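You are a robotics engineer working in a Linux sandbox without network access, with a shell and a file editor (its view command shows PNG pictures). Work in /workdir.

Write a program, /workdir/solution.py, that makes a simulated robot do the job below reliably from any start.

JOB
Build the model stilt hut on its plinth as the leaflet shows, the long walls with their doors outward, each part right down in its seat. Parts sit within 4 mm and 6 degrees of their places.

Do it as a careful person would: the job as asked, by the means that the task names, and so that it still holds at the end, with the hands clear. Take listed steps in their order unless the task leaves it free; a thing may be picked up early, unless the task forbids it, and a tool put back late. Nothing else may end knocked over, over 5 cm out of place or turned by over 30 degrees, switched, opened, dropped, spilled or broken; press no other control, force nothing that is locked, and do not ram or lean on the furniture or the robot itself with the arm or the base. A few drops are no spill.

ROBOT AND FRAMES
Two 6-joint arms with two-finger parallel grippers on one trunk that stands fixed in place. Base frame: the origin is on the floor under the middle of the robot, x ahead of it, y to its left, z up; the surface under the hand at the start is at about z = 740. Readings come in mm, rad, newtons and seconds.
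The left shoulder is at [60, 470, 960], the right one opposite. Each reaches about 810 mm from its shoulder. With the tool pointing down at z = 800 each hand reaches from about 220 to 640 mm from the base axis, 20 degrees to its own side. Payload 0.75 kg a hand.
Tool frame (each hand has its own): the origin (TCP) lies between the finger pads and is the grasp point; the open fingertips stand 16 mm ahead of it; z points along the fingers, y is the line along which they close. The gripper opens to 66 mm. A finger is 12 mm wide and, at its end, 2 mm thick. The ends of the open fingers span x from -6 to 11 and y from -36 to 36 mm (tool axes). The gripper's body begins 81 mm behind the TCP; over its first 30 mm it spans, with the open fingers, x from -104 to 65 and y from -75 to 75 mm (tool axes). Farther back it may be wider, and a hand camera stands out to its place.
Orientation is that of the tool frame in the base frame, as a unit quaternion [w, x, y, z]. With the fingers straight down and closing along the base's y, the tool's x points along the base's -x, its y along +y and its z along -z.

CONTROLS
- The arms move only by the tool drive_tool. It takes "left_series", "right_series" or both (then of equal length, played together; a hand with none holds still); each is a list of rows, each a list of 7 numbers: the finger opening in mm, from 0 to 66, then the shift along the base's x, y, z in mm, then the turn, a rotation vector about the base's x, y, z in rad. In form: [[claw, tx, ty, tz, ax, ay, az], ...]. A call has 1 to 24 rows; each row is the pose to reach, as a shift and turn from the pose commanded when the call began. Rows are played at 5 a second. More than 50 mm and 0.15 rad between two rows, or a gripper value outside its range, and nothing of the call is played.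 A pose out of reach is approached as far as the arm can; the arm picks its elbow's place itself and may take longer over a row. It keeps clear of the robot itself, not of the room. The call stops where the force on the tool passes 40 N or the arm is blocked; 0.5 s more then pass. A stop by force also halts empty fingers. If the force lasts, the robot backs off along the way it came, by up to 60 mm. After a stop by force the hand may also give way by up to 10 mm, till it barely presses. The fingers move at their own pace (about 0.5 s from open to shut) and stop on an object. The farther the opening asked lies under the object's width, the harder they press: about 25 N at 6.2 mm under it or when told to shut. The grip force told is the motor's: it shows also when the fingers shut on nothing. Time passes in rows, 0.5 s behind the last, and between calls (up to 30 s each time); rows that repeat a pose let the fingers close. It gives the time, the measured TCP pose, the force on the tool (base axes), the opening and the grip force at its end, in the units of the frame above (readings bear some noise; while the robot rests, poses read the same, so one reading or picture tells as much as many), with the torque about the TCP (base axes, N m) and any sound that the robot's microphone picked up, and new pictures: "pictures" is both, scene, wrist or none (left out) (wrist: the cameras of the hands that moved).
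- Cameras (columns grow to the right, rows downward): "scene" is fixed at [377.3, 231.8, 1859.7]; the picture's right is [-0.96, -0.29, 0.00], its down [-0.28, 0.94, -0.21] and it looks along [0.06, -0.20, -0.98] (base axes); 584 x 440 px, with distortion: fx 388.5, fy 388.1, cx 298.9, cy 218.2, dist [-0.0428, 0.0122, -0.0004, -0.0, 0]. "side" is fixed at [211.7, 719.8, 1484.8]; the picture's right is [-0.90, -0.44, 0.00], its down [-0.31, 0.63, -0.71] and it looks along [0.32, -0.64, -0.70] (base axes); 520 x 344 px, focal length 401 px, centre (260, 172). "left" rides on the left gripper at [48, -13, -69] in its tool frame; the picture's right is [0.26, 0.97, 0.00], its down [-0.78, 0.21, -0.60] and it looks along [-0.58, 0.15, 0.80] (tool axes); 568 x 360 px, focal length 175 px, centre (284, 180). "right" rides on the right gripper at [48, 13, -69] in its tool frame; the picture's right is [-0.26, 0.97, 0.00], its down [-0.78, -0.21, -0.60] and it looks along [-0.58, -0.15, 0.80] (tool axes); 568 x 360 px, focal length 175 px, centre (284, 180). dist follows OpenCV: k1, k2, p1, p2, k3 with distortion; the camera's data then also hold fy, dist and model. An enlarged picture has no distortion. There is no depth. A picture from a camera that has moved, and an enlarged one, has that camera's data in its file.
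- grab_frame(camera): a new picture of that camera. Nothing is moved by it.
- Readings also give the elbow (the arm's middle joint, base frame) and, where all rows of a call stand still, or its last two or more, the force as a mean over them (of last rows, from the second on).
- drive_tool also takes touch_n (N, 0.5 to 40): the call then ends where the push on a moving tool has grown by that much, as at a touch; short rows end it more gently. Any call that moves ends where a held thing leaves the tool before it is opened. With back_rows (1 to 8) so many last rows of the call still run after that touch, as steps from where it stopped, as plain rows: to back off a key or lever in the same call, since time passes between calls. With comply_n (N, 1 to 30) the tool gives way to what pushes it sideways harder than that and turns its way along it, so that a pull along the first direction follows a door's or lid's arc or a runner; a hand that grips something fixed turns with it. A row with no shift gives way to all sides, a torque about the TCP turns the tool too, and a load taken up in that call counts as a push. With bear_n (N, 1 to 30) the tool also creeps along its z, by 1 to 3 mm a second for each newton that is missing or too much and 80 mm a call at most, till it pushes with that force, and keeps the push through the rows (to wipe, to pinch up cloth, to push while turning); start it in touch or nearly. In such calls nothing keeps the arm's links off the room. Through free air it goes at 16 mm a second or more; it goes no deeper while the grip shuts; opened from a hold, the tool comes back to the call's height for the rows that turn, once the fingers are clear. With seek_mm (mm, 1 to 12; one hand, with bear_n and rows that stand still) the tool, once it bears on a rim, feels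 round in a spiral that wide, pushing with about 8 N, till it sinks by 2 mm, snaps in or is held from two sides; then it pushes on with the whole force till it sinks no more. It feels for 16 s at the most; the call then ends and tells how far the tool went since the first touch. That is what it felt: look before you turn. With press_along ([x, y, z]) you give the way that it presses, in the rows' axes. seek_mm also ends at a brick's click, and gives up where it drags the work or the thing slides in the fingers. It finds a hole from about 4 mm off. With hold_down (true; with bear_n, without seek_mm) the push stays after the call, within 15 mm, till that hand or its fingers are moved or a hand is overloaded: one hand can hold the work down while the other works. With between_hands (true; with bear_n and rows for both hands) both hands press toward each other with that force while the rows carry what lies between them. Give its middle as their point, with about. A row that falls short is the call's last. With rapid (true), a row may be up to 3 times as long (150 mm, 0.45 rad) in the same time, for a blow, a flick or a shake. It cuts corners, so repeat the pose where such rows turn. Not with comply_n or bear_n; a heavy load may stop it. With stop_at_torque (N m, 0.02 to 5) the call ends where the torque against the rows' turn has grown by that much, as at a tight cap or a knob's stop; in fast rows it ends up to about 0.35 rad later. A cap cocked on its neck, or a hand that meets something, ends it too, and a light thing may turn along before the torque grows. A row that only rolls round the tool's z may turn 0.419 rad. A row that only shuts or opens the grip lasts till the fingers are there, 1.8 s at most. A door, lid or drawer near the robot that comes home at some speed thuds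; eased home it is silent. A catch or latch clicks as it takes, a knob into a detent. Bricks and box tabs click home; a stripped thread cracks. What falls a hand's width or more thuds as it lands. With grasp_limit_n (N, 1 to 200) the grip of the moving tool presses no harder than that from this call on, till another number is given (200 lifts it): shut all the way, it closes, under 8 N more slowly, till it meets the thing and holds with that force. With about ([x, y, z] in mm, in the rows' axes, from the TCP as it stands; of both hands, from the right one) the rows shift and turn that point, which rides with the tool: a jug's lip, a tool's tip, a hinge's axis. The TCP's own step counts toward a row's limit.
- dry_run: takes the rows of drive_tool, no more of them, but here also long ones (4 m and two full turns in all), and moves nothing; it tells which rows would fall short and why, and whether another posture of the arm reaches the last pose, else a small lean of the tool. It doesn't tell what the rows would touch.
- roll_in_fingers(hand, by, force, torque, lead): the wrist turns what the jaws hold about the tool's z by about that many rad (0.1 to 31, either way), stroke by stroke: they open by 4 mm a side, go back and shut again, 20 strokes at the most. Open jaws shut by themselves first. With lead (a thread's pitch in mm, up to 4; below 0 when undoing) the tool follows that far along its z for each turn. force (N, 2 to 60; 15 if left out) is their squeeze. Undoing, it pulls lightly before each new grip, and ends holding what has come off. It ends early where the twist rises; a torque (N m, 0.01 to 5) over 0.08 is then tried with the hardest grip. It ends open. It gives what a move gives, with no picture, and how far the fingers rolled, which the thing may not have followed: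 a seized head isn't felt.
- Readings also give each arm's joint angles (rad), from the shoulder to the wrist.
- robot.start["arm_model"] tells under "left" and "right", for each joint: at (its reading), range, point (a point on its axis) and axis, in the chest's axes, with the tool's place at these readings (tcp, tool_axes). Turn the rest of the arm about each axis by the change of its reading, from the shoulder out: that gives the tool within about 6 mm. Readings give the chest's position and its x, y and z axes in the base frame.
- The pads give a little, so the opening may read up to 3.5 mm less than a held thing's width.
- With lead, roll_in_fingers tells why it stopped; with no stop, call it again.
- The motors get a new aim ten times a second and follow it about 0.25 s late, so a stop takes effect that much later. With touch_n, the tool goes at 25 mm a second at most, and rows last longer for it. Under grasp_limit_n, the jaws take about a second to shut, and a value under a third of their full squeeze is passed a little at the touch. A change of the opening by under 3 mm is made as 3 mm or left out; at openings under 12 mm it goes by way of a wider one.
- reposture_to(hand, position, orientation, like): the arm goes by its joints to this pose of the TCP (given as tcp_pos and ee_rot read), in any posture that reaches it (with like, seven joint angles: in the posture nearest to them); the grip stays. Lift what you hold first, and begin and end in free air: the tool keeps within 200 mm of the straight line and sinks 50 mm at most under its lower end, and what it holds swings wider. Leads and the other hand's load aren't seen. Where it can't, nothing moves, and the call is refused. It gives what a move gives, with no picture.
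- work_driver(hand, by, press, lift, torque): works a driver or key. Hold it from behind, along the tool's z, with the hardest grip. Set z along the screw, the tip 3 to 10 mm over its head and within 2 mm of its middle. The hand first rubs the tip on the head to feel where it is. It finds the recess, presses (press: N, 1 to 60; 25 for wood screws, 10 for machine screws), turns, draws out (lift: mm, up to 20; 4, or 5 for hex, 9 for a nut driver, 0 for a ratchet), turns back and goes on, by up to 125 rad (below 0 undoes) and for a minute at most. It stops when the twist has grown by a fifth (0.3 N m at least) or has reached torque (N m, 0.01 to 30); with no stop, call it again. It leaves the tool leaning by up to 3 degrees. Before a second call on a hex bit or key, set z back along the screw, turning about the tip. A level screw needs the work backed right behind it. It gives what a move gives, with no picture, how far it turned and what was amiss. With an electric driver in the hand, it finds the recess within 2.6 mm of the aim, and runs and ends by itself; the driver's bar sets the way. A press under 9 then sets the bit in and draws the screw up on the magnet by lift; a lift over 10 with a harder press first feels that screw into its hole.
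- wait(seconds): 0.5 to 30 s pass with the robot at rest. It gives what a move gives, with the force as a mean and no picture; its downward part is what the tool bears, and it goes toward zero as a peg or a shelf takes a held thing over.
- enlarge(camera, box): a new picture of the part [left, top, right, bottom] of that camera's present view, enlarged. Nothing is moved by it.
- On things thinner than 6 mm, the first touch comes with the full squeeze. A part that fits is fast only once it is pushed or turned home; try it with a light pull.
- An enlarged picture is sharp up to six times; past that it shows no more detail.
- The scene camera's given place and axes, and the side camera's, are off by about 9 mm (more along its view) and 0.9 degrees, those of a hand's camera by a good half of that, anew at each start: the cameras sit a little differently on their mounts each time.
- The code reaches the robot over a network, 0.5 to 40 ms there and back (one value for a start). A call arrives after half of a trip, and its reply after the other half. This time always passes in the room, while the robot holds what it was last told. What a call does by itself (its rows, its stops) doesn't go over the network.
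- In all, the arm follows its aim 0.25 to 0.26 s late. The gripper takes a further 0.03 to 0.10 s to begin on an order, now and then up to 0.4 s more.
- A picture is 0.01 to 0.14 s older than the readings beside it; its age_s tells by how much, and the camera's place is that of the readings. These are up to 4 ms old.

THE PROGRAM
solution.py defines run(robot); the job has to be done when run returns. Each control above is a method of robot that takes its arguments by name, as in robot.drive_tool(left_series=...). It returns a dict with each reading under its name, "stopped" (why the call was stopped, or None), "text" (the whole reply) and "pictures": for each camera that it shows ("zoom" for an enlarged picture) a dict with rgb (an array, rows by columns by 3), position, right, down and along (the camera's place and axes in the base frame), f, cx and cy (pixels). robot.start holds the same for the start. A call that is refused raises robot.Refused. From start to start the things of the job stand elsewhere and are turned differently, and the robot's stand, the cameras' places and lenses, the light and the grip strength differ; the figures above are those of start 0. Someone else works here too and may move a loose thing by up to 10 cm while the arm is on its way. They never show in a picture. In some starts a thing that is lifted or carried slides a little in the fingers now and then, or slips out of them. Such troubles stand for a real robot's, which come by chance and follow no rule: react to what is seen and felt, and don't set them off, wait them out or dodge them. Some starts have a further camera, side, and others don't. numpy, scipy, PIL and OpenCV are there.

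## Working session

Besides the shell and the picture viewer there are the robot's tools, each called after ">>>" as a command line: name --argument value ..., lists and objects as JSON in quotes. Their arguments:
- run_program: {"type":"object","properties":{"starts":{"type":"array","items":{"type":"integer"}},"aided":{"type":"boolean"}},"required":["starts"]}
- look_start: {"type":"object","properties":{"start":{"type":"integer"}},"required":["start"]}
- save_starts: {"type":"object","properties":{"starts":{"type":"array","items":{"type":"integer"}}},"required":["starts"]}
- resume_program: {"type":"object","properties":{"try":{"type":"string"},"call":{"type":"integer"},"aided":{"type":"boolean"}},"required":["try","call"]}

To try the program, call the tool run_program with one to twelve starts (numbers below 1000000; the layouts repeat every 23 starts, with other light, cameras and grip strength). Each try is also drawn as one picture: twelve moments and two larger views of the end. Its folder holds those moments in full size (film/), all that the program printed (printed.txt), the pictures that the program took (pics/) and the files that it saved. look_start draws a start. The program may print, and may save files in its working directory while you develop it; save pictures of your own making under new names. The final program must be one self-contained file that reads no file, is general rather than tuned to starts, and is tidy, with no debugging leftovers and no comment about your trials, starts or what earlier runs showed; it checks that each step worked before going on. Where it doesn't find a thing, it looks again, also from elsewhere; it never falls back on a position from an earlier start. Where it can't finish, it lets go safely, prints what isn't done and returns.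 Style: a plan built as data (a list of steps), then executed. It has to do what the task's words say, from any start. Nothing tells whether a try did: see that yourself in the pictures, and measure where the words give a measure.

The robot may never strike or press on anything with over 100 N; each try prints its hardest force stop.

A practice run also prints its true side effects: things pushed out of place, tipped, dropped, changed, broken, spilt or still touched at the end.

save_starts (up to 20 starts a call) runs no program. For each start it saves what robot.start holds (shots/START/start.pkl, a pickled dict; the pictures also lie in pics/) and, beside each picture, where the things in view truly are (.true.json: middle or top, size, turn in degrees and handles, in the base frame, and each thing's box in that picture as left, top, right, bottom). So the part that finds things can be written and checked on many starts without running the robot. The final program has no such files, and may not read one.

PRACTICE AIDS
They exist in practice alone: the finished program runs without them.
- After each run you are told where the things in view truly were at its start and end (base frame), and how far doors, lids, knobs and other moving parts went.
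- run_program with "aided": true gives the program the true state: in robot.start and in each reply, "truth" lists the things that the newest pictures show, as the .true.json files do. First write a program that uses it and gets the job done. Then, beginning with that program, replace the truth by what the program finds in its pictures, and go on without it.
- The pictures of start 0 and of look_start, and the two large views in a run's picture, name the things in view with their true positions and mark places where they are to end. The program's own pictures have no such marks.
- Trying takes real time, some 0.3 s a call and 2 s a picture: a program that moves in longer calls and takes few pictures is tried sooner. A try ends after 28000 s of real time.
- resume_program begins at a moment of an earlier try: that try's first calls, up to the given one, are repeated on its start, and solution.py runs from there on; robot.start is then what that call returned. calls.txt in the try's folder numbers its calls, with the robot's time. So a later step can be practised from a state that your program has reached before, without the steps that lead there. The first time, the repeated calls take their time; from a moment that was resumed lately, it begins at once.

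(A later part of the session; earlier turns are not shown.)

>>> run_program --starts '[329,334,335,336,337,338,339,340,341,342,343,344]'

```text
start 329: the program ran to its end; ended at 1100 s after 959 calls; force stops 0; side effects: none; picture: runs/095_start329/film.png
truly, at the start (base frame, mm): hut plinth middle [492.0, 90.0, 755.0], turned -88.0 degrees; dark stilt middle [339.0, 299.0, 782.0], turned -91.0 degrees; dark stilt middle [338.0, 253.0, 782.0], turned -91.0 degrees; dark stilt middle [337.0, 207.0, 782.0], turned -91.0 degrees; dark stilt middle [336.0, 161.0, 782.0], turned -91.0 degrees; dark beam middle [435.0, 254.0, 754.0], turned -90.0 degrees; deck board middle [613.0, 409.0, 747.0], turned -161.0 degrees; long wall middle [321.0, -176.0, 768.0], turned 96.0 degrees; white end wall middle [452.0, -69.0, 764.0], turned -107.0 degrees; roof half middle [540.0, -148.0, 762.0], turned -83.0 degrees; white railing middle [346.0, -4.0, 756.0], turned 0.0 degrees; dark beam middle [454.0, 306.0, 754.0], turned -103.0 degrees; deck board middle [369.0, 484.0, 747.0], turned 88.0 degrees; long wall middle [277.0, -24.0, 768.0], turned -81.0 degrees; white end wall middle [427.0, -120.0, 764.0], turned -103.0 degrees; roof half middle [559.0, -257.0, 762.0], turned -162.0 degrees
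truly, at the end (base frame, mm): hut plinth middle [492.0, 90.0, 755.0], turned -88.0 degrees; dark stilt middle [476.0, 137.0, 784.0], turned 32.0 degrees; dark stilt middle [478.0, 53.0, 784.0], turned 150.0 degrees; dark stilt middle [560.0, 139.0, 784.0], turned -175.0 degrees; dark stilt middle [562.0, 55.0, 784.0], turned 163.0 degrees; dark beam middle [521.0, 54.0, 826.0], turned 92.0 degrees; deck board middle [491.0, 95.0, 833.0], turned 92.0 degrees; long wall middle [321.0, -176.0, 768.0], turned 96.0 degrees; white end wall middle [493.0, -349.0, 764.0], turned 112.0 degrees; roof half middle [540.0, -148.0, 762.0], turned -83.0 degrees; white railing middle [440.0, -332.0, 756.0], turned 172.0 degrees; dark beam middle [518.0, 138.0, 826.0], turned 92.0 degrees; deck board middle [548.0, 96.0, 833.0], turned 92.0 degrees; long wall middle [419.0, -255.0, 768.0], turned -117.0 degrees; white end wall middle [373.0, -164.0, 764.0], turned -50.0 degrees; roof half middle [559.0, -257.0, 762.0], turned -162.0 degrees
seat part 8 (deck): the deck has slipped out of the fingers
seat part 8 (deck): the deck has slipped out of the fingers
seat part 8 (deck): the deck has slipped out of the fingers
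seat part 8 (deck): no part can be brought to the place of the front deck board
seat part 8 (deck): no part can be brought to the place of the front deck board

start 334: the program ran to its end; ended at 594 s after 583 calls; force stops 0; side effects: none; picture: runs/095_start334/film.png
truly, at the start (base frame, mm): hut plinth middle [540.0, -84.0, 755.0], turned 1.0 degrees; dark stilt middle [368.0, 144.0, 782.0], turned -87.0 degrees; dark stilt middle [371.0, 98.0, 782.0], turned -87.0 degrees; dark stilt middle [373.0, 52.0, 782.0], turned -87.0 degrees; dark stilt middle [376.0, 6.0, 782.0], turned -87.0 degrees; dark beam middle [580.0, 89.0, 754.0], turned -85.0 degrees; deck board middle [627.0, 348.0, 747.0], turned 51.0 degrees; long wall middle [339.0, -229.0, 768.0], turned 105.0 degrees; white end wall middle [472.0, -255.0, 764.0], turned 24.0 degrees; roof half middle [590.0, -245.0, 762.0], turned -90.0 degrees; white railing middle [445.0, -429.0, 756.0], turned 78.0 degrees; dark beam middle [486.0, 232.0, 754.0], turned 142.0 degrees; deck board middle [384.0, 404.0, 747.0], turned -144.0 degrees; long wall middle [393.0, -229.0, 768.0], turned -84.0 degrees; white end wall middle [552.0, -345.0, 764.0], turned -161.0 degrees; roof half middle [574.0, -454.0, 762.0], turned -7.0 degrees
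truly, at the end (base frame, mm): hut plinth middle [527.0, -45.0, 755.0], turned -8.0 degrees; dark stilt middle [491.0, 31.0, 784.0], turned -22.0 degrees; dark stilt middle [479.0, -53.0, 784.0], turned -84.0 degrees; dark stilt middle [562.0, -64.0, 784.0], turned -144.0 degrees; dark beam middle [484.0, -11.0, 826.0], turned 172.0 degrees; deck board middle [522.0, -45.0, 833.0], turned -8.0 degrees; long wall middle [339.0, -229.0, 768.0], turned 105.0 degrees; white end wall middle [472.0, -255.0, 764.0], turned 24.0 degrees; roof half middle [590.0, -245.0, 762.0], turned -90.0 degrees; white railing middle [445.0, -429.0, 756.0], turned 78.0 degrees; dark beam middle [568.0, -23.0, 826.0], turned 172.0 degrees; deck board middle [530.0, 11.0, 833.0], turned -8.0 degrees; long wall middle [393.0, -229.0, 768.0], turned -84.0 degrees; white end wall middle [552.0, -345.0, 764.0], turned -161.0 degrees; roof half middle [574.0, -454.0, 762.0], turned -7.0 degrees; white railing middle [414.0, -576.0, 756.0], turned -13.0 degrees
draw the plinth within reach: the plinth isn't where it was
seat part 8 (deck): the deck has slipped out of the fingers

start 335: the program ran to its end; ended at 858 s after 779 calls; force stops 0; side effects: none; picture: runs/095_start335/film.png
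truly, at the start (base frame, mm): hut plinth middle [548.0, -25.0, 755.0], turned -91.0 degrees; dark stilt middle [385.0, 241.0, 782.0], turned -88.0 degrees; dark stilt middle [387.0, 195.0, 782.0], turned -88.0 degrees; dark stilt middle [389.0, 150.0, 782.0], turned -88.0 degrees; dark stilt middle [390.0, 104.0, 782.0], turned -88.0 degrees; dark beam middle [466.0, 344.0, 754.0], turned -7.0 degrees; deck board middle [529.0, 201.0, 747.0], turned -19.0 degrees; long wall middle [327.0, -198.0, 768.0], turned -127.0 degrees; white end wall middle [400.0, -69.0, 764.0], turned -111.0 degrees; roof half middle [600.0, -227.0, 762.0], turned -98.0 degrees; white railing middle [376.0, -437.0, 756.0], turned -95.0 degrees; dark beam middle [319.0, -11.0, 754.0], turned -173.0 degrees; deck board middle [596.0, 433.0, 747.0], turned -167.0 degrees; long wall middle [410.0, -230.0, 768.0], turned -81.0 degrees; white end wall middle [507.0, -317.0, 764.0], turned -144.0 degrees; roof half middle [632.0, -340.0, 762.0], turned 87.0 degrees
truly, at the end (base frame, mm): hut plinth middle [514.0, -33.0, 755.0], turned -84.0 degrees; dark stilt middle [578.0, 21.0, 784.0], turned -5.0 degrees; dark stilt middle [496.0, 11.0, 785.0], turned 172.0 degrees; dark stilt middle [504.0, -71.0, 784.0], turned -159.0 degrees; dark stilt middle [587.0, -62.0, 784.0], turned -113.0 degrees; dark beam middle [542.0, 6.0, 817.0], turned 86.0 degrees; deck board middle [542.0, 136.0, 747.0], turned -2.0 degrees; long wall middle [327.0, -198.0, 768.0], turned -127.0 degrees; white end wall middle [481.0, -451.0, 764.0], turned 108.0 degrees; roof half middle [600.0, -227.0, 762.0], turned -98.0 degrees; white railing middle [376.0, -437.0, 756.0], turned -95.0 degrees; dark beam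 middle [546.0, -67.0, 826.0], turned 96.0 degrees; deck board middle [613.0, 332.0, 748.0], turned -179.0 degrees; long wall middle [410.0, -230.0, 768.0], turned -81.0 degrees; white end wall middle [507.0, -317.0, 764.0], turned -144.0 degrees; roof half middle [632.0, -340.0, 762.0], turned 87.0 degrees
seat part 7 (deck): the deck has slipped out of the fingers
seat part 7 (deck): the deck has slipped out of the fingers
seat part 7 (deck): the deck has slipped out of the fingers
seat part 7 (deck): the deck has slipped out of the fingers
seat part 7 (deck): the deck has slipped out of the fingers
seat part 7 (deck): the deck has slipped out of the fingers
seat part 7 (deck): the deck has slipped out of the fingers
seat part 7 (deck): there is no room to set the deck down as it is held
seat part 7 (deck): the left beam isn't right in its seat
gave up seat part 7 (deck)

start 336: the program ran to its end; ended at 546 s after 542 calls; force stops 0; side effects: none; picture: runs/095_start336/film.png
truly, at the start (base frame, mm): hut plinth middle [478.0, -70.0, 755.0], turned -90.0 degrees; dark stilt middle [323.0, 202.0, 782.0], turned -95.0 degrees; dark stilt middle [319.0, 156.0, 782.0], turned -95.0 degrees; dark stilt middle [315.0, 110.0, 782.0], turned -95.0 degrees; dark stilt middle [311.0, 65.0, 782.0], turned -95.0 degrees; dark beam middle [461.0, 115.0, 754.0], turned 83.0 degrees; deck board middle [668.0, 231.0, 747.0], turned -2.0 degrees; long wall middle [339.0, -316.0, 768.0], turned 90.0 degrees; white end wall middle [396.0, -207.0, 764.0], turned -98.0 degrees; roof half middle [557.0, -243.0, 762.0], turned -89.0 degrees; white railing middle [676.0, -449.0, 756.0], turned 32.0 degrees; dark beam middle [300.0, -117.0, 754.0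], turned -89.0 degrees; deck board middle [426.0, 374.0, 747.0], turned -130.0 degrees; long wall middle [291.0, -252.0, 768.0], turned -101.0 degrees; white end wall middle [404.0, -239.0, 764.0], turned -91.0 degrees; roof half middle [664.0, -327.0, 762.0], turned 90.0 degrees
truly, at the end (base frame, mm): hut plinth middle [477.0, -70.0, 755.0], turned -90.0 degrees; dark stilt middle [463.0, -23.0, 784.0], turned 167.0 degrees; dark stilt middle [463.0, -107.0, 784.0], turned 179.0 degrees; dark stilt middle [547.0, -23.0, 784.0], turned -135.0 degrees; dark stilt middle [547.0, -107.0, 784.0], turned -57.0 degrees; dark beam middle [505.0, -23.0, 826.0], turned 90.0 degrees; deck board middle [477.0, -64.0, 833.0], turned -90.0 degrees; long wall middle [339.0, -316.0, 768.0], turned 90.0 degrees; white end wall middle [396.0, -207.0, 764.0], turned -98.0 degrees; roof half middle [557.0, -243.0, 762.0], turned -89.0 degrees; white railing middle [676.0, -449.0, 756.0], turned 32.0 degrees; dark beam middle [505.0, -107.0, 826.0], turned 90.0 degrees; deck board middle [534.0, -65.0, 833.0], turned -89.0 degrees; long wall middle [291.0, -252.0, 768.0], turned -101.0 degrees; white end wall middle [404.0, -239.0, 764.0], turned -91.0 degrees; roof half middle [664.0, -327.0, 762.0], turned 90.0 degrees
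seat part 8 (deck): the deck has slipped out of the fingers
seat part 8 (deck): the deck has slipped out of the fingers
seat part 8 (deck): the deck has slipped out of the fingers

start 337: the program ran to its end; ended at 694 s after 680 calls; force stops 0; side effects: none; picture: runs/095_start337/film.png
truly, at the start (base frame, mm): hut plinth middle [485.0, -102.0, 755.0], turned -92.0 degrees; dark stilt middle [310.0, 170.0, 782.0], turned -96.0 degrees; dark stilt middle [305.0, 124.0, 782.0], turned -96.0 degrees; dark stilt middle [300.0, 78.0, 782.0], turned -96.0 degrees; dark stilt middle [295.0, 33.0, 782.0], turned -96.0 degrees; dark beam middle [450.0, 64.0, 754.0], turned -88.0 degrees; deck board middle [501.0, 150.0, 747.0], turned 6.0 degrees; long wall middle [327.0, -279.0, 768.0], turned 103.0 degrees; white end wall middle [473.0, -327.0, 764.0], turned 176.0 degrees; roof half middle [405.0, -617.0, 762.0], turned -28.0 degrees; white railing middle [463.0, -426.0, 756.0], turned -90.0 degrees; dark beam middle [280.0, -89.0, 754.0], turned 5.0 degrees; deck board middle [445.0, 301.0, 747.0], turned 141.0 degrees; long wall middle [413.0, -335.0, 768.0], turned -75.0 degrees; white end wall middle [422.0, -495.0, 764.0], turned 46.0 degrees; roof half middle [624.0, -428.0, 762.0], turned 96.0 degrees
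truly, at the end (base frame, mm): hut plinth middle [448.0, -84.0, 755.0], turned -90.0 degrees; dark stilt middle [433.0, -37.0, 784.0], turned 165.0 degrees; dark stilt middle [434.0, -121.0, 784.0], turned -62.0 degrees; dark stilt middle [518.0, -121.0, 784.0], turned -75.0 degrees; dark stilt middle [517.0, -37.0, 784.0], turned -148.0 degrees; dark beam middle [476.0, -121.0, 826.0], turned -90.0 degrees; deck board middle [505.0, -79.0, 833.0], turned -89.0 degrees; long wall middle [327.0, -279.0, 768.0], turned 103.0 degrees; white end wall middle [473.0, -327.0, 764.0], turned 176.0 degrees; roof half middle [405.0, -617.0, 762.0], turned -28.0 degrees; white railing middle [463.0, -426.0, 756.0], turned -90.0 degrees; dark beam middle [475.0, -37.0, 826.0], turned -90.0 degrees; deck board middle [448.0, -79.0, 833.0], turned -89.0 degrees; long wall middle [413.0, -335.0, 768.0], turned -75.0 degrees; white end wall middle [422.0, -495.0, 764.0], turned 46.0 degrees; roof half middle [624.0, -428.0, 762.0], turned 96.0 degrees
seat part 8 (deck): the deck has slipped out of the fingers
seat part 8 (deck): the deck has slipped out of the fingers
seat part 8 (deck): there is no room to take the deck this way
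seat part 8 (deck): the deck has slipped out of the fingers

start 338: the program ran to its end; ended at 1156 s after 1141 calls; force stops 0; side effects: none; picture: runs/095_start338/film.png
truly, at the start (base frame, mm): hut plinth middle [419.0, 25.0, 755.0], turned -167.0 degrees; dark stilt middle [315.0, 321.0, 782.0], turned -90.0 degrees; dark stilt middle [315.0, 275.0, 782.0], turned -90.0 degrees; dark stilt middle [315.0, 229.0, 782.0], turned -90.0 degrees; dark stilt middle [315.0, 183.0, 782.0], turned -90.0 degrees; dark beam middle [419.0, 223.0, 754.0], turned 90.0 degrees; deck board middle [461.0, 328.0, 747.0], turned -11.0 degrees; long wall middle [292.0, -187.0, 768.0], turned -82.0 degrees; white end wall middle [422.0, -146.0, 764.0], turned -78.0 degrees; roof half middle [551.0, -188.0, 762.0], turned 126.0 degrees; white railing middle [475.0, -428.0, 756.0], turned -179.0 degrees; dark beam middle [665.0, 325.0, 754.0], turned -166.0 degrees; deck board middle [481.0, 461.0, 747.0], turned -34.0 degrees; long wall middle [370.0, -179.0, 768.0], turned 95.0 degrees; white end wall middle [383.0, -303.0, 764.0], turned -124.0 degrees; roof half middle [557.0, -308.0, 762.0], turned 69.0 degrees
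truly, at the end (base frame, mm): hut plinth middle [419.0, 25.0, 755.0], turned -167.0 degrees; dark stilt middle [380.0, 31.0, 784.0], turned 119.0 degrees; dark beam middle [471.0, 9.0, 826.0], turned -167.0 degrees; deck board middle [437.0, -28.0, 833.0], turned 13.0 degrees; long wall middle [598.0, -443.0, 768.0], turned -110.0 degrees; white end wall middle [430.0, -268.0, 764.0], turned -47.0 degrees; roof half middle [540.0, -416.0, 762.0], turned 167.0 degrees; white railing middle [475.0, -428.0, 756.0], turned -179.0 degrees; dark beam middle [390.0, -10.0, 826.0], turned -167.0 degrees; deck board middle [544.0, 42.0, 768.0], turned 66.0 degrees; long wall middle [387.0, -356.0, 768.0], turned -19.0 degrees; white end wall middle [383.0, -303.0, 764.0], turned -124.0 degrees; roof half middle [557.0, -308.0, 762.0], turned 69.0 degrees; white railing middle [295.0, -344.0, 756.0], turned -17.0 degrees; white flag pole middle [296.0, 430.0, 796.0], turned -81.0 degrees; wooden stair middle [476.0, 413.0, 774.0], turned 3.0 degrees
seat part 7 (deck): the deck has slipped out of the fingers
seat part 7 (deck): the deck has slipped out of the fingers
seat part 7 (deck): the deck has slipped out of the fingers
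seat part 7 (deck): the deck has slipped out of the fingers
seat part 7 (deck): the deck has slipped out of the fingers
seat part 7 (deck): the deck has slipped out of the fingers
seat part 7 (deck): the deck has slipped out of the fingers
seat part 7 (deck): no part can be brought to the place of the back deck board
seat part 8 (deck): no part can be brought to the place of the front deck board
seat part 8 (deck): no part can be brought to the place of the front deck board
seat part 8 (deck): no part can be brought to the place of the front deck board
seat part 8 (deck): no part can be brought to the place of the front deck board
seat part 8 (deck): no part can be brought to the place of the front deck board
seat part 8 (deck): no part can be brought to the place of the front deck board
seat part 8 (deck): no part can be brought to the place of the front deck board
seat part 8 (deck): no part can be brought to the place of the front deck board
seat part 8 (deck): no part can be brought to the place of the front deck board
gave up seat part 8 (deck)

start 339: the program ran to its end; ended at 501 s after 480 calls; force stops 0; side effects: none; picture: runs/095_start339/film.png
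truly, at the start (base frame, mm): hut plinth middle [477.0, 76.0, 755.0], turned 175.0 degrees; dark stilt middle [321.0, 310.0, 782.0], turned -91.0 degrees; dark stilt middle [320.0, 264.0, 782.0], turned -91.0 degrees; dark stilt middle [319.0, 218.0, 782.0], turned -91.0 degrees; dark stilt middle [319.0, 172.0, 782.0], turned -91.0 degrees; dark beam middle [437.0, 333.0, 754.0], turned -89.0 degrees; deck board middle [508.0, 429.0, 747.0], turned -4.0 degrees; long wall middle [305.0, -127.0, 768.0], turned -76.0 degrees; white end wall middle [424.0, -95.0, 764.0], turned -41.0 degrees; roof half middle [290.0, 7.0, 762.0], turned -75.0 degrees; white railing middle [451.0, -388.0, 756.0], turned -169.0 degrees; dark beam middle [269.0, 261.0, 754.0], turned 2.0 degrees; deck board middle [425.0, 559.0, 747.0], turned 40.0 degrees; long wall middle [363.0, -145.0, 768.0], turned 81.0 degrees; white end wall middle [519.0, -135.0, 764.0], turned 80.0 degrees; roof half middle [551.0, -246.0, 762.0], turned -10.0 degrees
truly, at the end (base frame, mm): hut plinth middle [477.0, 76.0, 755.0], turned 175.0 degrees; dark stilt middle [434.0, 10.0, 784.0], turned 142.0 degrees; dark stilt middle [442.0, 94.0, 784.0], turned 40.0 degrees; dark stilt middle [518.0, 3.0, 784.0], turned 175.0 degrees; dark stilt middle [525.0, 87.0, 784.0], turned -170.0 degrees; dark beam middle [522.0, 45.0, 826.0], turned 175.0 degrees; deck board middle [478.0, 20.0, 833.0], turned 175.0 degrees; long wall middle [305.0, -127.0, 768.0], turned -76.0 degrees; white end wall middle [424.0, -95.0, 764.0], turned -41.0 degrees; roof half middle [290.0, 7.0, 762.0], turned -75.0 degrees; white railing middle [451.0, -388.0, 756.0], turned -169.0 degrees; dark beam middle [438.0, 52.0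, 826.0], turned 175.0 degrees; deck board middle [483.0, 76.0, 833.0], turned 175.0 degrees; long wall middle [363.0, -145.0, 768.0], turned 81.0 degrees; white end wall middle [519.0, -135.0, 764.0], turned 80.0 degrees; roof half middle [551.0, -246.0, 762.0], turned -10.0 degrees

start 340: the program ran to its end; ended at 561 s after 500 calls; force stops 0; side effects: none; picture: runs/095_start340/film.png
truly, at the start (base frame, mm): hut plinth middle [458.0, 73.0, 755.0], turned -89.0 degrees; dark stilt middle [290.0, 380.0, 782.0], turned -93.0 degrees; dark stilt middle [287.0, 334.0, 782.0], turned -93.0 degrees; dark stilt middle [285.0, 288.0, 782.0], turned -93.0 degrees; dark stilt middle [282.0, 242.0, 782.0], turned -93.0 degrees; dark beam middle [410.0, 253.0, 754.0], turned -125.0 degrees; deck board middle [464.0, 372.0, 747.0], turned 1.0 degrees; long wall middle [318.0, -60.0, 768.0], turned -81.0 degrees; white end wall middle [431.0, -84.0, 764.0], turned 109.0 degrees; roof half middle [542.0, -124.0, 762.0], turned -90.0 degrees; white railing middle [474.0, -239.0, 756.0], turned -102.0 degrees; dark beam middle [299.0, 522.0, 754.0], turned -23.0 degrees; deck board middle [564.0, 494.0, 747.0], turned 167.0 degrees; long wall middle [369.0, -115.0, 768.0], turned -91.0 degrees; white end wall middle [448.0, -179.0, 764.0], turned 178.0 degrees; roof half middle [616.0, -228.0, 762.0], turned 129.0 degrees
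truly, at the end (base frame, mm): hut plinth middle [458.0, 73.0, 755.0], turned -89.0 degrees; dark stilt middle [444.0, 120.0, 784.0], turned 13.0 degrees; dark stilt middle [444.0, 36.0, 784.0], turned 136.0 degrees; dark stilt middle [528.0, 120.0, 784.0], turned 163.0 degrees; dark stilt middle [528.0, 36.0, 784.0], turned 168.0 degrees; dark beam middle [486.0, 120.0, 826.0], turned -90.0 degrees; deck board middle [514.0, 78.0, 833.0], turned 91.0 degrees; long wall middle [318.0, -60.0, 768.0], turned -81.0 degrees; white end wall middle [431.0, -84.0, 764.0], turned 109.0 degrees; roof half middle [542.0, -124.0, 762.0], turned -90.0 degrees; white railing middle [474.0, -239.0, 756.0], turned -102.0 degrees; dark beam middle [486.0, 36.0, 826.0], turned 91.0 degrees; deck board middle [458.0, 78.0, 833.0], turned 90.0 degrees; long wall middle [369.0, -115.0, 768.0], turned -91.0 degrees; white end wall middle [448.0, -179.0, 764.0], turned 178.0 degrees; roof half middle [616.0, -228.0, 762.0], turned 129.0 degrees
seat part 5 (beam): the beam isn't where it was
seat part 7 (deck): the deck has slipped out of the fingers

start 341: the program ran to its end; ended at 915 s after 884 calls; force stops 0; side effects: none; picture: runs/095_start341/film.png
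truly, at the start (base frame, mm): hut plinth middle [546.0, -133.0, 755.0], turned 97.0 degrees; dark stilt middle [365.0, 88.0, 782.0], turned -100.0 degrees; dark stilt middle [357.0, 43.0, 782.0], turned -100.0 degrees; dark stilt middle [349.0, -2.0, 782.0], turned -100.0 degrees; dark stilt middle [342.0, -48.0, 782.0], turned -100.0 degrees; dark beam middle [477.0, 31.0, 754.0], turned 100.0 degrees; deck board middle [510.0, 170.0, 747.0], turned 10.0 degrees; long wall middle [340.0, -301.0, 768.0], turned 129.0 degrees; white end wall middle [529.0, -302.0, 764.0], turned -34.0 degrees; roof half middle [610.0, -300.0, 762.0], turned -90.0 degrees; white railing middle [382.0, -424.0, 756.0], turned -97.0 degrees; dark beam middle [490.0, 79.0, 754.0], turned -88.0 degrees; deck board middle [575.0, 352.0, 747.0], turned 15.0 degrees; long wall middle [441.0, -324.0, 768.0], turned -88.0 degrees; white end wall middle [498.0, -362.0, 764.0], turned -99.0 degrees; roof half middle [596.0, -408.0, 762.0], turned 89.0 degrees
truly, at the end (base frame, mm): hut plinth middle [459.0, -179.0, 755.0], turned 108.0 degrees; dark stilt middle [408.0, -246.0, 784.0], turned 139.0 degrees; dark stilt middle [462.0, -140.0, 784.0], turned -86.0 degrees; dark stilt middle [488.0, -219.0, 784.0], turned -86.0 degrees; dark stilt middle [382.0, -166.0, 784.0], turned -107.0 degrees; dark beam middle [448.0, -232.0, 826.0], turned -71.0 degrees; deck board middle [462.0, -183.0, 833.0], turned 108.0 degrees; long wall middle [340.0, -301.0, 768.0], turned 129.0 degrees; white end wall middle [529.0, -302.0, 764.0], turned -34.0 degrees; roof half middle [610.0, -300.0, 762.0], turned -90.0 degrees; white railing middle [382.0, -424.0, 756.0], turned -97.0 degrees; dark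 beam middle [422.0, -153.0, 826.0], turned 108.0 degrees; deck board middle [408.0, -201.0, 833.0], turned -72.0 degrees; long wall middle [476.0, -577.0, 768.0], turned 174.0 degrees; white end wall middle [498.0, -362.0, 764.0], turned -99.0 degrees; roof half middle [596.0, -408.0, 762.0], turned 89.0 degrees
seat part 1 (stilt): the stilt doesn't sit in the fingers as it should
seat part 7 (deck): the deck has slipped out of the fingers

start 342: the program ran to its end; ended at 663 s after 648 calls; force stops 0; side effects: none; picture: runs/095_start342/film.png
truly, at the start (base frame, mm): hut plinth middle [484.0, 24.0, 755.0], turned -89.0 degrees; dark stilt middle [292.0, 340.0, 782.0], turned -93.0 degrees; dark stilt middle [290.0, 294.0, 782.0], turned -93.0 degrees; dark stilt middle [288.0, 248.0, 782.0], turned -93.0 degrees; dark stilt middle [285.0, 202.0, 782.0], turned -93.0 degrees; dark beam middle [399.0, 328.0, 754.0], turned 130.0 degrees; deck board middle [633.0, 306.0, 747.0], turned 177.0 degrees; long wall middle [301.0, -237.0, 768.0], turned -81.0 degrees; white end wall middle [520.0, -171.0, 764.0], turned -89.0 degrees; roof half middle [546.0, -384.0, 762.0], turned 123.0 degrees; white railing middle [456.0, -278.0, 756.0], turned 123.0 degrees; dark beam middle [314.0, 38.0, 754.0], turned -9.0 degrees; deck board middle [490.0, 453.0, 747.0], turned -12.0 degrees; long wall middle [357.0, -184.0, 768.0], turned 78.0 degrees; white end wall middle [359.0, -271.0, 764.0], turned 109.0 degrees; roof half middle [416.0, -435.0, 762.0], turned -94.0 degrees
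truly, at the end (base frame, mm): hut plinth middle [484.0, 24.0, 755.0], turned -89.0 degrees; dark beam middle [512.0, -13.0, 826.0], turned 92.0 degrees; deck board middle [483.0, 28.0, 833.0], turned 91.0 degrees; long wall middle [301.0, -237.0, 768.0], turned -81.0 degrees; white end wall middle [520.0, -171.0, 764.0], turned -89.0 degrees; roof half middle [546.0, -384.0, 762.0], turned 123.0 degrees; white railing middle [456.0, -278.0, 756.0], turned 123.0 degrees; dark beam middle [510.0, 71.0, 826.0], turned 91.0 degrees; deck board middle [540.0, 30.0, 833.0], turned 92.0 degrees; long wall middle [357.0, -184.0, 768.0], turned 78.0 degrees; white end wall middle [359.0, -271.0, 764.0], turned 109.0 degrees; roof half middle [416.0, -435.0, 762.0], turned -94.0 degrees; white railing middle [328.0, -337.0, 756.0], turned -107.0 degrees; white flag pole middle [486.0, 311.0, 796.0], turned 25.0 degrees; wooden stair middle [479.0, 230.0, 774.0], turned -6.0 degrees; blue boat middle [289.0, -414.0, 752.0], turned 176.0 degrees
seat part 7 (deck): the deck has slipped out of the fingers
seat part 7 (deck): the deck has slipped out of the fingers
seat part 7 (deck): the deck has slipped out of the fingers
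seat part 7 (deck): the deck has slipped out of the fingers
seat part 8 (deck): the deck has slipped out of the fingers

start 343: the program ran to its end; ended at 714 s after 712 calls; force stops 0; side effects: none; picture: runs/095_start343/film.png
truly, at the start (base frame, mm): hut plinth middle [577.0, 30.0, 755.0], turned -90.0 degrees; dark stilt middle [457.0, 326.0, 782.0], turned -90.0 degrees; dark stilt middle [457.0, 280.0, 782.0], turned -90.0 degrees; dark stilt middle [457.0, 234.0, 782.0], turned -90.0 degrees; dark stilt middle [457.0, 188.0, 782.0], turned -90.0 degrees; dark beam middle [376.0, 65.0, 754.0], turned -17.0 degrees; deck board middle [734.0, 392.0, 747.0], turned 138.0 degrees; long wall middle [408.0, -228.0, 768.0], turned -76.0 degrees; white end wall middle [639.0, -171.0, 764.0], turned 33.0 degrees; roof half middle [587.0, -403.0, 762.0], turned -62.0 degrees; white railing middle [354.0, -118.0, 756.0], turned 9.0 degrees; dark beam middle [569.0, 317.0, 754.0], turned 69.0 degrees; deck board middle [504.0, 468.0, 747.0], turned 25.0 degrees; long wall middle [498.0, -160.0, 768.0], turned -91.0 degrees; white end wall middle [573.0, -246.0, 764.0], turned -120.0 degrees; roof half middle [690.0, -241.0, 762.0], turned -90.0 degrees
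truly, at the end (base frame, mm): hut plinth middle [535.0, 38.0, 755.0], turned -88.0 degrees; dark stilt middle [606.0, 4.0, 784.0], turned -44.0 degrees; dark stilt middle [603.0, 87.0, 784.0], turned -18.0 degrees; dark stilt middle [519.0, 84.0, 784.0], turned -177.0 degrees; dark stilt middle [522.0, 1.0, 784.0], turned -166.0 degrees; dark beam middle [563.0, 2.0, 826.0], turned 92.0 degrees; deck board middle [591.0, 44.0, 833.0], turned 92.0 degrees; long wall middle [408.0, -228.0, 768.0], turned -76.0 degrees; white end wall middle [639.0, -171.0, 764.0], turned 33.0 degrees; roof half middle [587.0, -403.0, 762.0], turned -62.0 degrees; white railing middle [354.0, -118.0, 756.0], turned 9.0 degrees; dark beam middle [560.0, 85.0, 826.0], turned 92.0 degrees; deck board middle [534.0, 43.0, 833.0], turned 92.0 degrees; long wall middle [498.0, -160.0, 768.0], turned -91.0 degrees; white end wall middle [573.0, -246.0, 764.0], turned -120.0 degrees; roof half middle [573.0, 397.0, 762.0], turned -79.0 degrees
seat part 7 (deck): the deck has slipped out of the fingers
seat part 7 (deck): the deck has slipped out of the fingers

start 344: the program ran to its end; ended at 1586 s after 1295 calls; force stops 0; side effects: hut deck1 on the floor; picture: runs/095_start344/film.png
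truly, at the start (base frame, mm): hut plinth middle [581.0, -11.0, 755.0], turned -105.0 degrees; dark stilt middle [393.0, 280.0, 782.0], turned -92.0 degrees; dark stilt middle [391.0, 234.0, 782.0], turned -92.0 degrees; dark stilt middle [390.0, 188.0, 782.0], turned -92.0 degrees; dark stilt middle [388.0, 143.0, 782.0], turned -92.0 degrees; dark beam middle [551.0, 153.0, 754.0], turned -95.0 degrees; deck board middle [583.0, 291.0, 747.0], turned 180.0 degrees; long wall middle [385.0, -215.0, 768.0], turned -76.0 degrees; white end wall middle [561.0, -172.0, 764.0], turned -108.0 degrees; roof half middle [395.0, 54.0, 762.0], turned 161.0 degrees; white railing middle [408.0, -346.0, 756.0], turned 111.0 degrees; dark beam middle [531.0, 210.0, 754.0], turned -81.0 degrees; deck board middle [569.0, 415.0, 747.0], turned 29.0 degrees; long wall middle [462.0, -222.0, 768.0], turned -93.0 degrees; white end wall middle [423.0, -114.0, 764.0], turned 28.0 degrees; roof half middle [670.0, -325.0, 762.0], turned 89.0 degrees
truly, at the end (base frame, mm): hut plinth middle [545.0, 5.0, 755.0], turned -101.0 degrees; dark stilt middle [524.0, -28.0, 785.0], turned -27.0 degrees; dark stilt middle [540.0, 54.0, 784.0], turned 171.0 degrees; dark stilt middle [606.0, -44.0, 785.0], turned -102.0 degrees; dark stilt middle [623.0, 38.0, 784.0], turned -163.0 degrees; dark beam middle [566.0, -37.0, 827.0], turned -101.0 degrees; deck board middle [252.0, -11.0, 48.0], turned 177.0 degrees; long wall middle [385.0, -215.0, 768.0], turned -76.0 degrees; white end wall middle [561.0, -172.0, 764.0], turned -108.0 degrees; roof half middle [494.0, 204.0, 762.0], turned -105.0 degrees; white railing middle [470.0, -339.0, 756.0], turned 115.0 degrees; dark beam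 middle [582.0, 46.0, 826.0], turned -101.0 degrees; deck board middle [396.0, -29.0, 747.0], turned 83.0 degrees; long wall middle [462.0, -222.0, 768.0], turned -93.0 degrees; white end wall middle [480.0, -474.0, 764.0], turned 0.0 degrees; roof half middle [670.0, -325.0, 762.0], turned 89.0 degrees
lay awkward parts ready: the deck has slipped out of the fingers
seat part 7 (deck): the deck has slipped out of the fingers
seat part 7 (deck): the deck has slipped out of the fingers
seat part 7 (deck): the deck isn't where it was
seat part 7 (deck): the deck has slipped out of the fingers
seat part 7 (deck): the deck has slipped out of the fingers
crash
```

```bash
cd /workdir; grep -n "^==\|TROUBLE\|CHAOS\|gripped\|rests\|OVERT\|STEP\|^deck\|^beam" runs/095_start335/log.txt | tail -48 | cut -c1-190; echo; n=$(grep -n "no room to set the deck" runs/095_start335/log.txt | head -1 | cut -d: -f1); sed -n "$((n-45)),$((n+25))p" runs/095_start335/log.txt | cut -c1-200
```

```text
497:  gripped 17.0 17.9 [ 0.19  1.19  0.82  0.01 -0.01 -0.  ]
531:  rests 0.97 seen 0.51 least 0.0 lift 0.0
538:STEP 12 art_7_(deck) call 415
539:== back deck board left cost 4.19 tilt 51.0 at [26.16  0.   16.98]   t 458.1
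561:  gripped 55.1 56.3 [-1.08  0.01  0.99  0.01  0.    0.  ]
563:! call 436 drive_tool 'CHAOS deck' | left joints allow a turn about the tool's z of: [5.76, -0.349]
564:TROUBLE the deck has slipped out of the fingers 
566:deck [(1.87, 595, 437, 748, 0, 'r'), (1.86, 595, 437, 748, 0, 'r'), (1.65, 590, 435, 748, 164, 'r')]
568:== back deck board left cost 4.35 tilt 51.0 at [26.16  0.   16.98]   t 490.9
591:  gripped 55.1 56.3 [-1.03  1.88  1.47  0.02 -0.    0.  ]
593:! call 472 drive_tool 'CHAOS deck' | left joints allow a turn about the tool's z of: [4.538, -1.571]
594:TROUBLE the deck has slipped out of the fingers 
596:deck [(1.86, 594, 438, 748, 0, 'r'), (1.84, 594, 438, 748, 0, 'r'), (1.7, 589, 436, 748, 164, 'r')]
598:== back deck board left cost 4.32 tilt 51.0 at [26.16  0.   16.98]   t 530.2
621:  gripped 55.1 56.3 [-0.39 -1.26  1.06 -0.01 -0.03 -0.01]
623:! call 508 drive_tool 'CHAOS deck' | left joints allow a turn about the tool's z of: [4.538, -1.571]
624:TROUBLE the deck has slipped out of the fingers 
626:deck [(1.85, 592, 437, 748, 0, 'r'), (1.73, 591, 436, 749, 2, 'T'), (1.7, 587, 435, 748, 164, 'r')]
628:== back deck board left cost 4.55 tilt 51.0 at [-26.16   0.    16.98]   t 569.6
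652:  gripped 55.1 56.3 [-0.39 -0.37 -0.19  0.01 -0.02  0.  ]
654:! call 545 drive_tool 'CHAOS deck' | left joints allow a turn about the tool's z of: [4.363, -1.745]
655:TROUBLE the deck has slipped out of the fingers 
657:deck [(1.89, 593, 453, 748, 0, 'r'), (1.72, 591, 452, 750, 2, 'T'), (1.7, 588, 451, 748, 164, 'r')]
659:== back deck board left cost 4.61 tilt 51.0 at [-15.56   0.    16.98]   t 608.7
679:  gripped 55.1 56.3 [ 0.2   0.27 -0.93  0.   -0.02 -0.  ]
681:! call 579 drive_tool 'CHAOS deck' | left joints allow a turn about the tool's z of: [2.967, -3.142]
682:TROUBLE the deck has slipped out of the fingers 
684:deck [(1.72, 609, 335, 748, 164, 'r'), (1.57, 605, 333, 753, 164, 'T'), (1.43, 600, 332, 769, 124, 'T')]
686:== examine deck [609.09 336.81 755.19]
693:== back deck board left cost 6.76 tilt 46.0 at [-14.97   0.    17.6 ]   t 659.0
714:  gripped 55.1 56.3 [-0.06 -0.85 -0.36 -0.01 -0.02  0.  ]
716:! call 616 drive_tool 'CHAOS deck' | left joints allow a turn about the tool's z of: [4.189, -1.92]
717:TROUBLE the deck has slipped out of the fingers 
719:deck [(1.94, 526, 199, 748, 0, 'r'), (1.93, 526, 199, 748, 0, 'r'), (1.8, 525, 198, 750, 1, 'T')]
721:== back deck board left cost 6.39 tilt 46.0 at [14.97  0.   17.6 ]   t 687.0
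741:  gripped 55.1 56.3 [ 0.09  0.3   0.78  0.01 -0.02  0.  ]
743:! call 649 drive_tool 'CHAOS deck' | left joints allow a turn about the tool's z of: [1.92, -4.014]
744:TROUBLE the deck has slipped out of the fingers 
746:deck [(1.73, 598, 49, 772, 0, 'r'), (1.5, 606, 52, 748, 164, 'r'), (1.37, 609, 54, 748, 164, 'r')]
748:== back deck board left cost 4.88 tilt 46.0 at [36.17  0.   17.6 ]   t 726.6
771:  gripped 55.4 56.3 [-0.43 -0.61  0.42 -0.04  0.   -0.01]
811:  rests 9.6 seen 11.15 least 0.43 lift 0.43
850:  rests 1.33 seen 18.74 least 0.48 lift 0.48
860:TROUBLE there is no room to set the deck down as it is held 
877:== examine deck [536.12 140.2  740.  ]
884:== suspect left beam
917:TROUBLE the left beam isn't right in its seat 
918:TROUBLE gave up

  alone 0.82 [-0.02 -0.02  0.06 -0.03  0.05  0.03]
  votes deck 0.82 0.35 ([0.35, 0.39], 726)
  #88 look t932
  each [('stilt', True, 0.5, 29), ('beam', True, 0.23, 125)]
  look deck [  0.82 360.76] vote 0.35 all [  0.6 349.8] bias [ 0.01  0.01 -0.01  0.05 -0.11  0.08] sd [0.07 0.11 0.09 0.12 0.07 0.09]
  in hand [-0.86  0.35  0.99  1.02  1.75 -0.78]
  hover 1.64 5.25
  hover 1.44 3.31
  hover 1.52 -2.5
  alone 0.84 [-0.    0.01  0.    0.    0.   -0.01]
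  alone 0.84 [-0.    0.    0.01  0.    0.01 -0.01]
  votes deck 0.83 0.42 ([0.42, 0.46], 772)
  #89 look t937
  each [('stilt', True, 0.63, 40), ('beam', True, 0.28, 127)]
  look deck [  0.83 367.8 ] vote 0.42 all [  0.63 364.48] bias [ 0.51 -0.16 -1.01 -0.1  -0.19  0.03] sd [0.06 0.09 0.08 0.09 0.06 0.07]
  in hand [-0.86  0.35  1.    1.03  1.75 -0.78]
  hover 0.62 -1.39
  lower 1.01 [ 0.22 -0.33  3.43] [ 0.04 -0.58  0.16] [-12.1   7.6   2.5] None
  lower -0.49 [-0.56 -1.    1.38] [-0.15 -0.18  0.2 ] [-18.4  11.1   3.1] None
  lower -1.99 [-0.57 -0.95 -0.73] [-0.14  0.01  0.21] [-14.9  10.5   3.1] None
  peck [0. 0.] [-0.9   0.66 11.77] 11.69
  lower 8.21 [-0.45 -0.42  6.5 ] [-0.11 -0.26  0.27] [11.  -6.6  1.7] None
  lower 3.41 [-0.53 -0.55  5.97] [-0.1  -0.24  0.25] [-16.    9.8   3.9] None
  lower 0.41 [-0.2  -1.05  5.6 ] [-0.22 -0.53  0.07] [-7.4  3.8  3.4] None
  lower -1.09 [-0.69 -0.58  1.66] [-0.04 -0.27  0.09] [-13.4   9.4   5.1] None
  lower -2.59 [ 0.24 -0.84  1.15] [-0.13 -0.59  0.1 ] [-1.5  0.9  3.2] None
  lower -4.09 [ 0.31 -1.11  1.03] [-0.22 -0.61  0.1 ] [-10.3   6.9   5.3] None
  alone 0.16 [ 0.06  0.03 -0.66  0.08 -0.57 -0.04]
  alone 0.63 [-1.76 -0.27  7.17 -0.3  12.21  0.2 ]
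  votes deck 0.66 0.75 ([0.75, 0.8], 756)
  #90 look t951
  each [('stilt', True, 0.59, 21), ('beam', True, 0.61, 39), ('beam', True, 0.29, 166)]
  look deck [  0.66 317.24] vote 0.75 all [  0.51 323.48] bias [-0.19 -0.31 -1.24 -0.37 -0.36  0.21] sd [0.12 0.1  0.12 0.17 0.1  0.09]
  in hand [-1.75 -0.    8.12  0.8  14.01 -0.46]
  gauge [[-3.6, -0.0, 0.1], [-1.5, 0.3, 18.7]] [0.17 0.12]
  rests 1.33 seen 18.74 least 0.48 lift 0.48
  view [ 7.81 11.11  0.  ] 18
  alone 0.78 [ 0.51 -0.12 -0.13 -0.72  0.16  0.17]
  alone 0.78 [ 0.64 -0.11 -0.14 -0.76  0.15  0.17]
  alone 0.79 [ 0.64 -0.11 -0.14 -0.76  0.15  0.17]
  votes deck 0.76 0.42 ([0.42, 0.54], 1013)
  #91 look t957
  each [('beam', True, 0.15, 92)]
  look deck [  0.76 361.04] vote 0.42 all [  0.65 362.68] bias [-0.17  0.21 -0.3  -0.02 -0.16  0.18] sd [0.08 0.09 0.09 0.17 0.08 0.08]
  in hand [-1.31 -0.12  7.9   0.26 14.15 -0.24]
TROUBLE there is no room to set the deck down as it is held 
  alone 0.92 [ 0.14 -0.06 -0.28 -0.63 -0.07  0.01]
  votes deck 0.91 0.98 ([0.98, 0.98], 1626)
  #92 look t965
  each [('plinth', False, 0.56, 95)]
  look deck [  0.91 440.72] vote 0.98 all [  0.71 286.2 ] bias [ 0.78 -0.13  0.61  0.11 -0.2  -0.01] sd [0.08 0.08 0.09 0.15 0.08 0.07]
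  in hand [-1.23 -0.19  7.61 -0.3  14.08 -0.15]
  lower 18.14 [-0.    1.46 16.62] [-0.04  0.29 -0.27] [-6.9  7.1  4. ] None
  lower 13.79 [ 0.34 -0.74 12.9 ] [-0.52  0.23 -0.45] [-4.7  4.2  2.7] None
  lower 10.02 [-0.83  0.28  8.34] [-0.19  0.58 -0.5 ] [-4.2  5.5  3.3] None
  lower 5.68 [-1.44  2.01  3.41] [ 0.11  0.75 -0.26] [-5.3  5.   4.7] None
  lower 0.85 [-1.34  1.82 -0.46] [-0.    0.68 -0.15] [-5.2  5.2  5.6] None
  lower -3.07 [-0.33  1.05 -0.94] [-0.24  0.35 -0.18] [-7.   7.7  9.2] None
  lower -6.07 [ 1.23 -0.32 -0.82] [-0.24  0.06 -0.44] [-8.3  7.2 11.1] None
  lower -9.07 [ 2.5  -1.08 -1.1 ] [-0.22 -0.21 -0.58] [-8.8  8.1 13.9] None
  plinth 1.7 [-0.07  0.09 -0.   -0.   -0.    0.18]
  #93 review t985
== examine deck [536.12 140.2  740.  ]
  alone 0.97 [-2.05  1.32  0.01  0.    0.   -0.5 ]
  votes deck 0.97 0.95 ([0.95, 0.96], 3217)
  #94 look t989
  each [('beam', True, 0.32, 68)]
  look deck [  0.97 494.4 ] vote 0.95 all [  0.76 370.84] bias [ 0.41 -0.28 -0.12 -0.07 -0.05  0.04] sd [0.69 0.68 0.05 0.05 0.05 0.22]
  planks True 16 [0.24, 0.264, 0.312]
== suspect left beam
  alone 0.29 [ 0.02  2.04  1.51  0.35 -0.58 -1.53]
```

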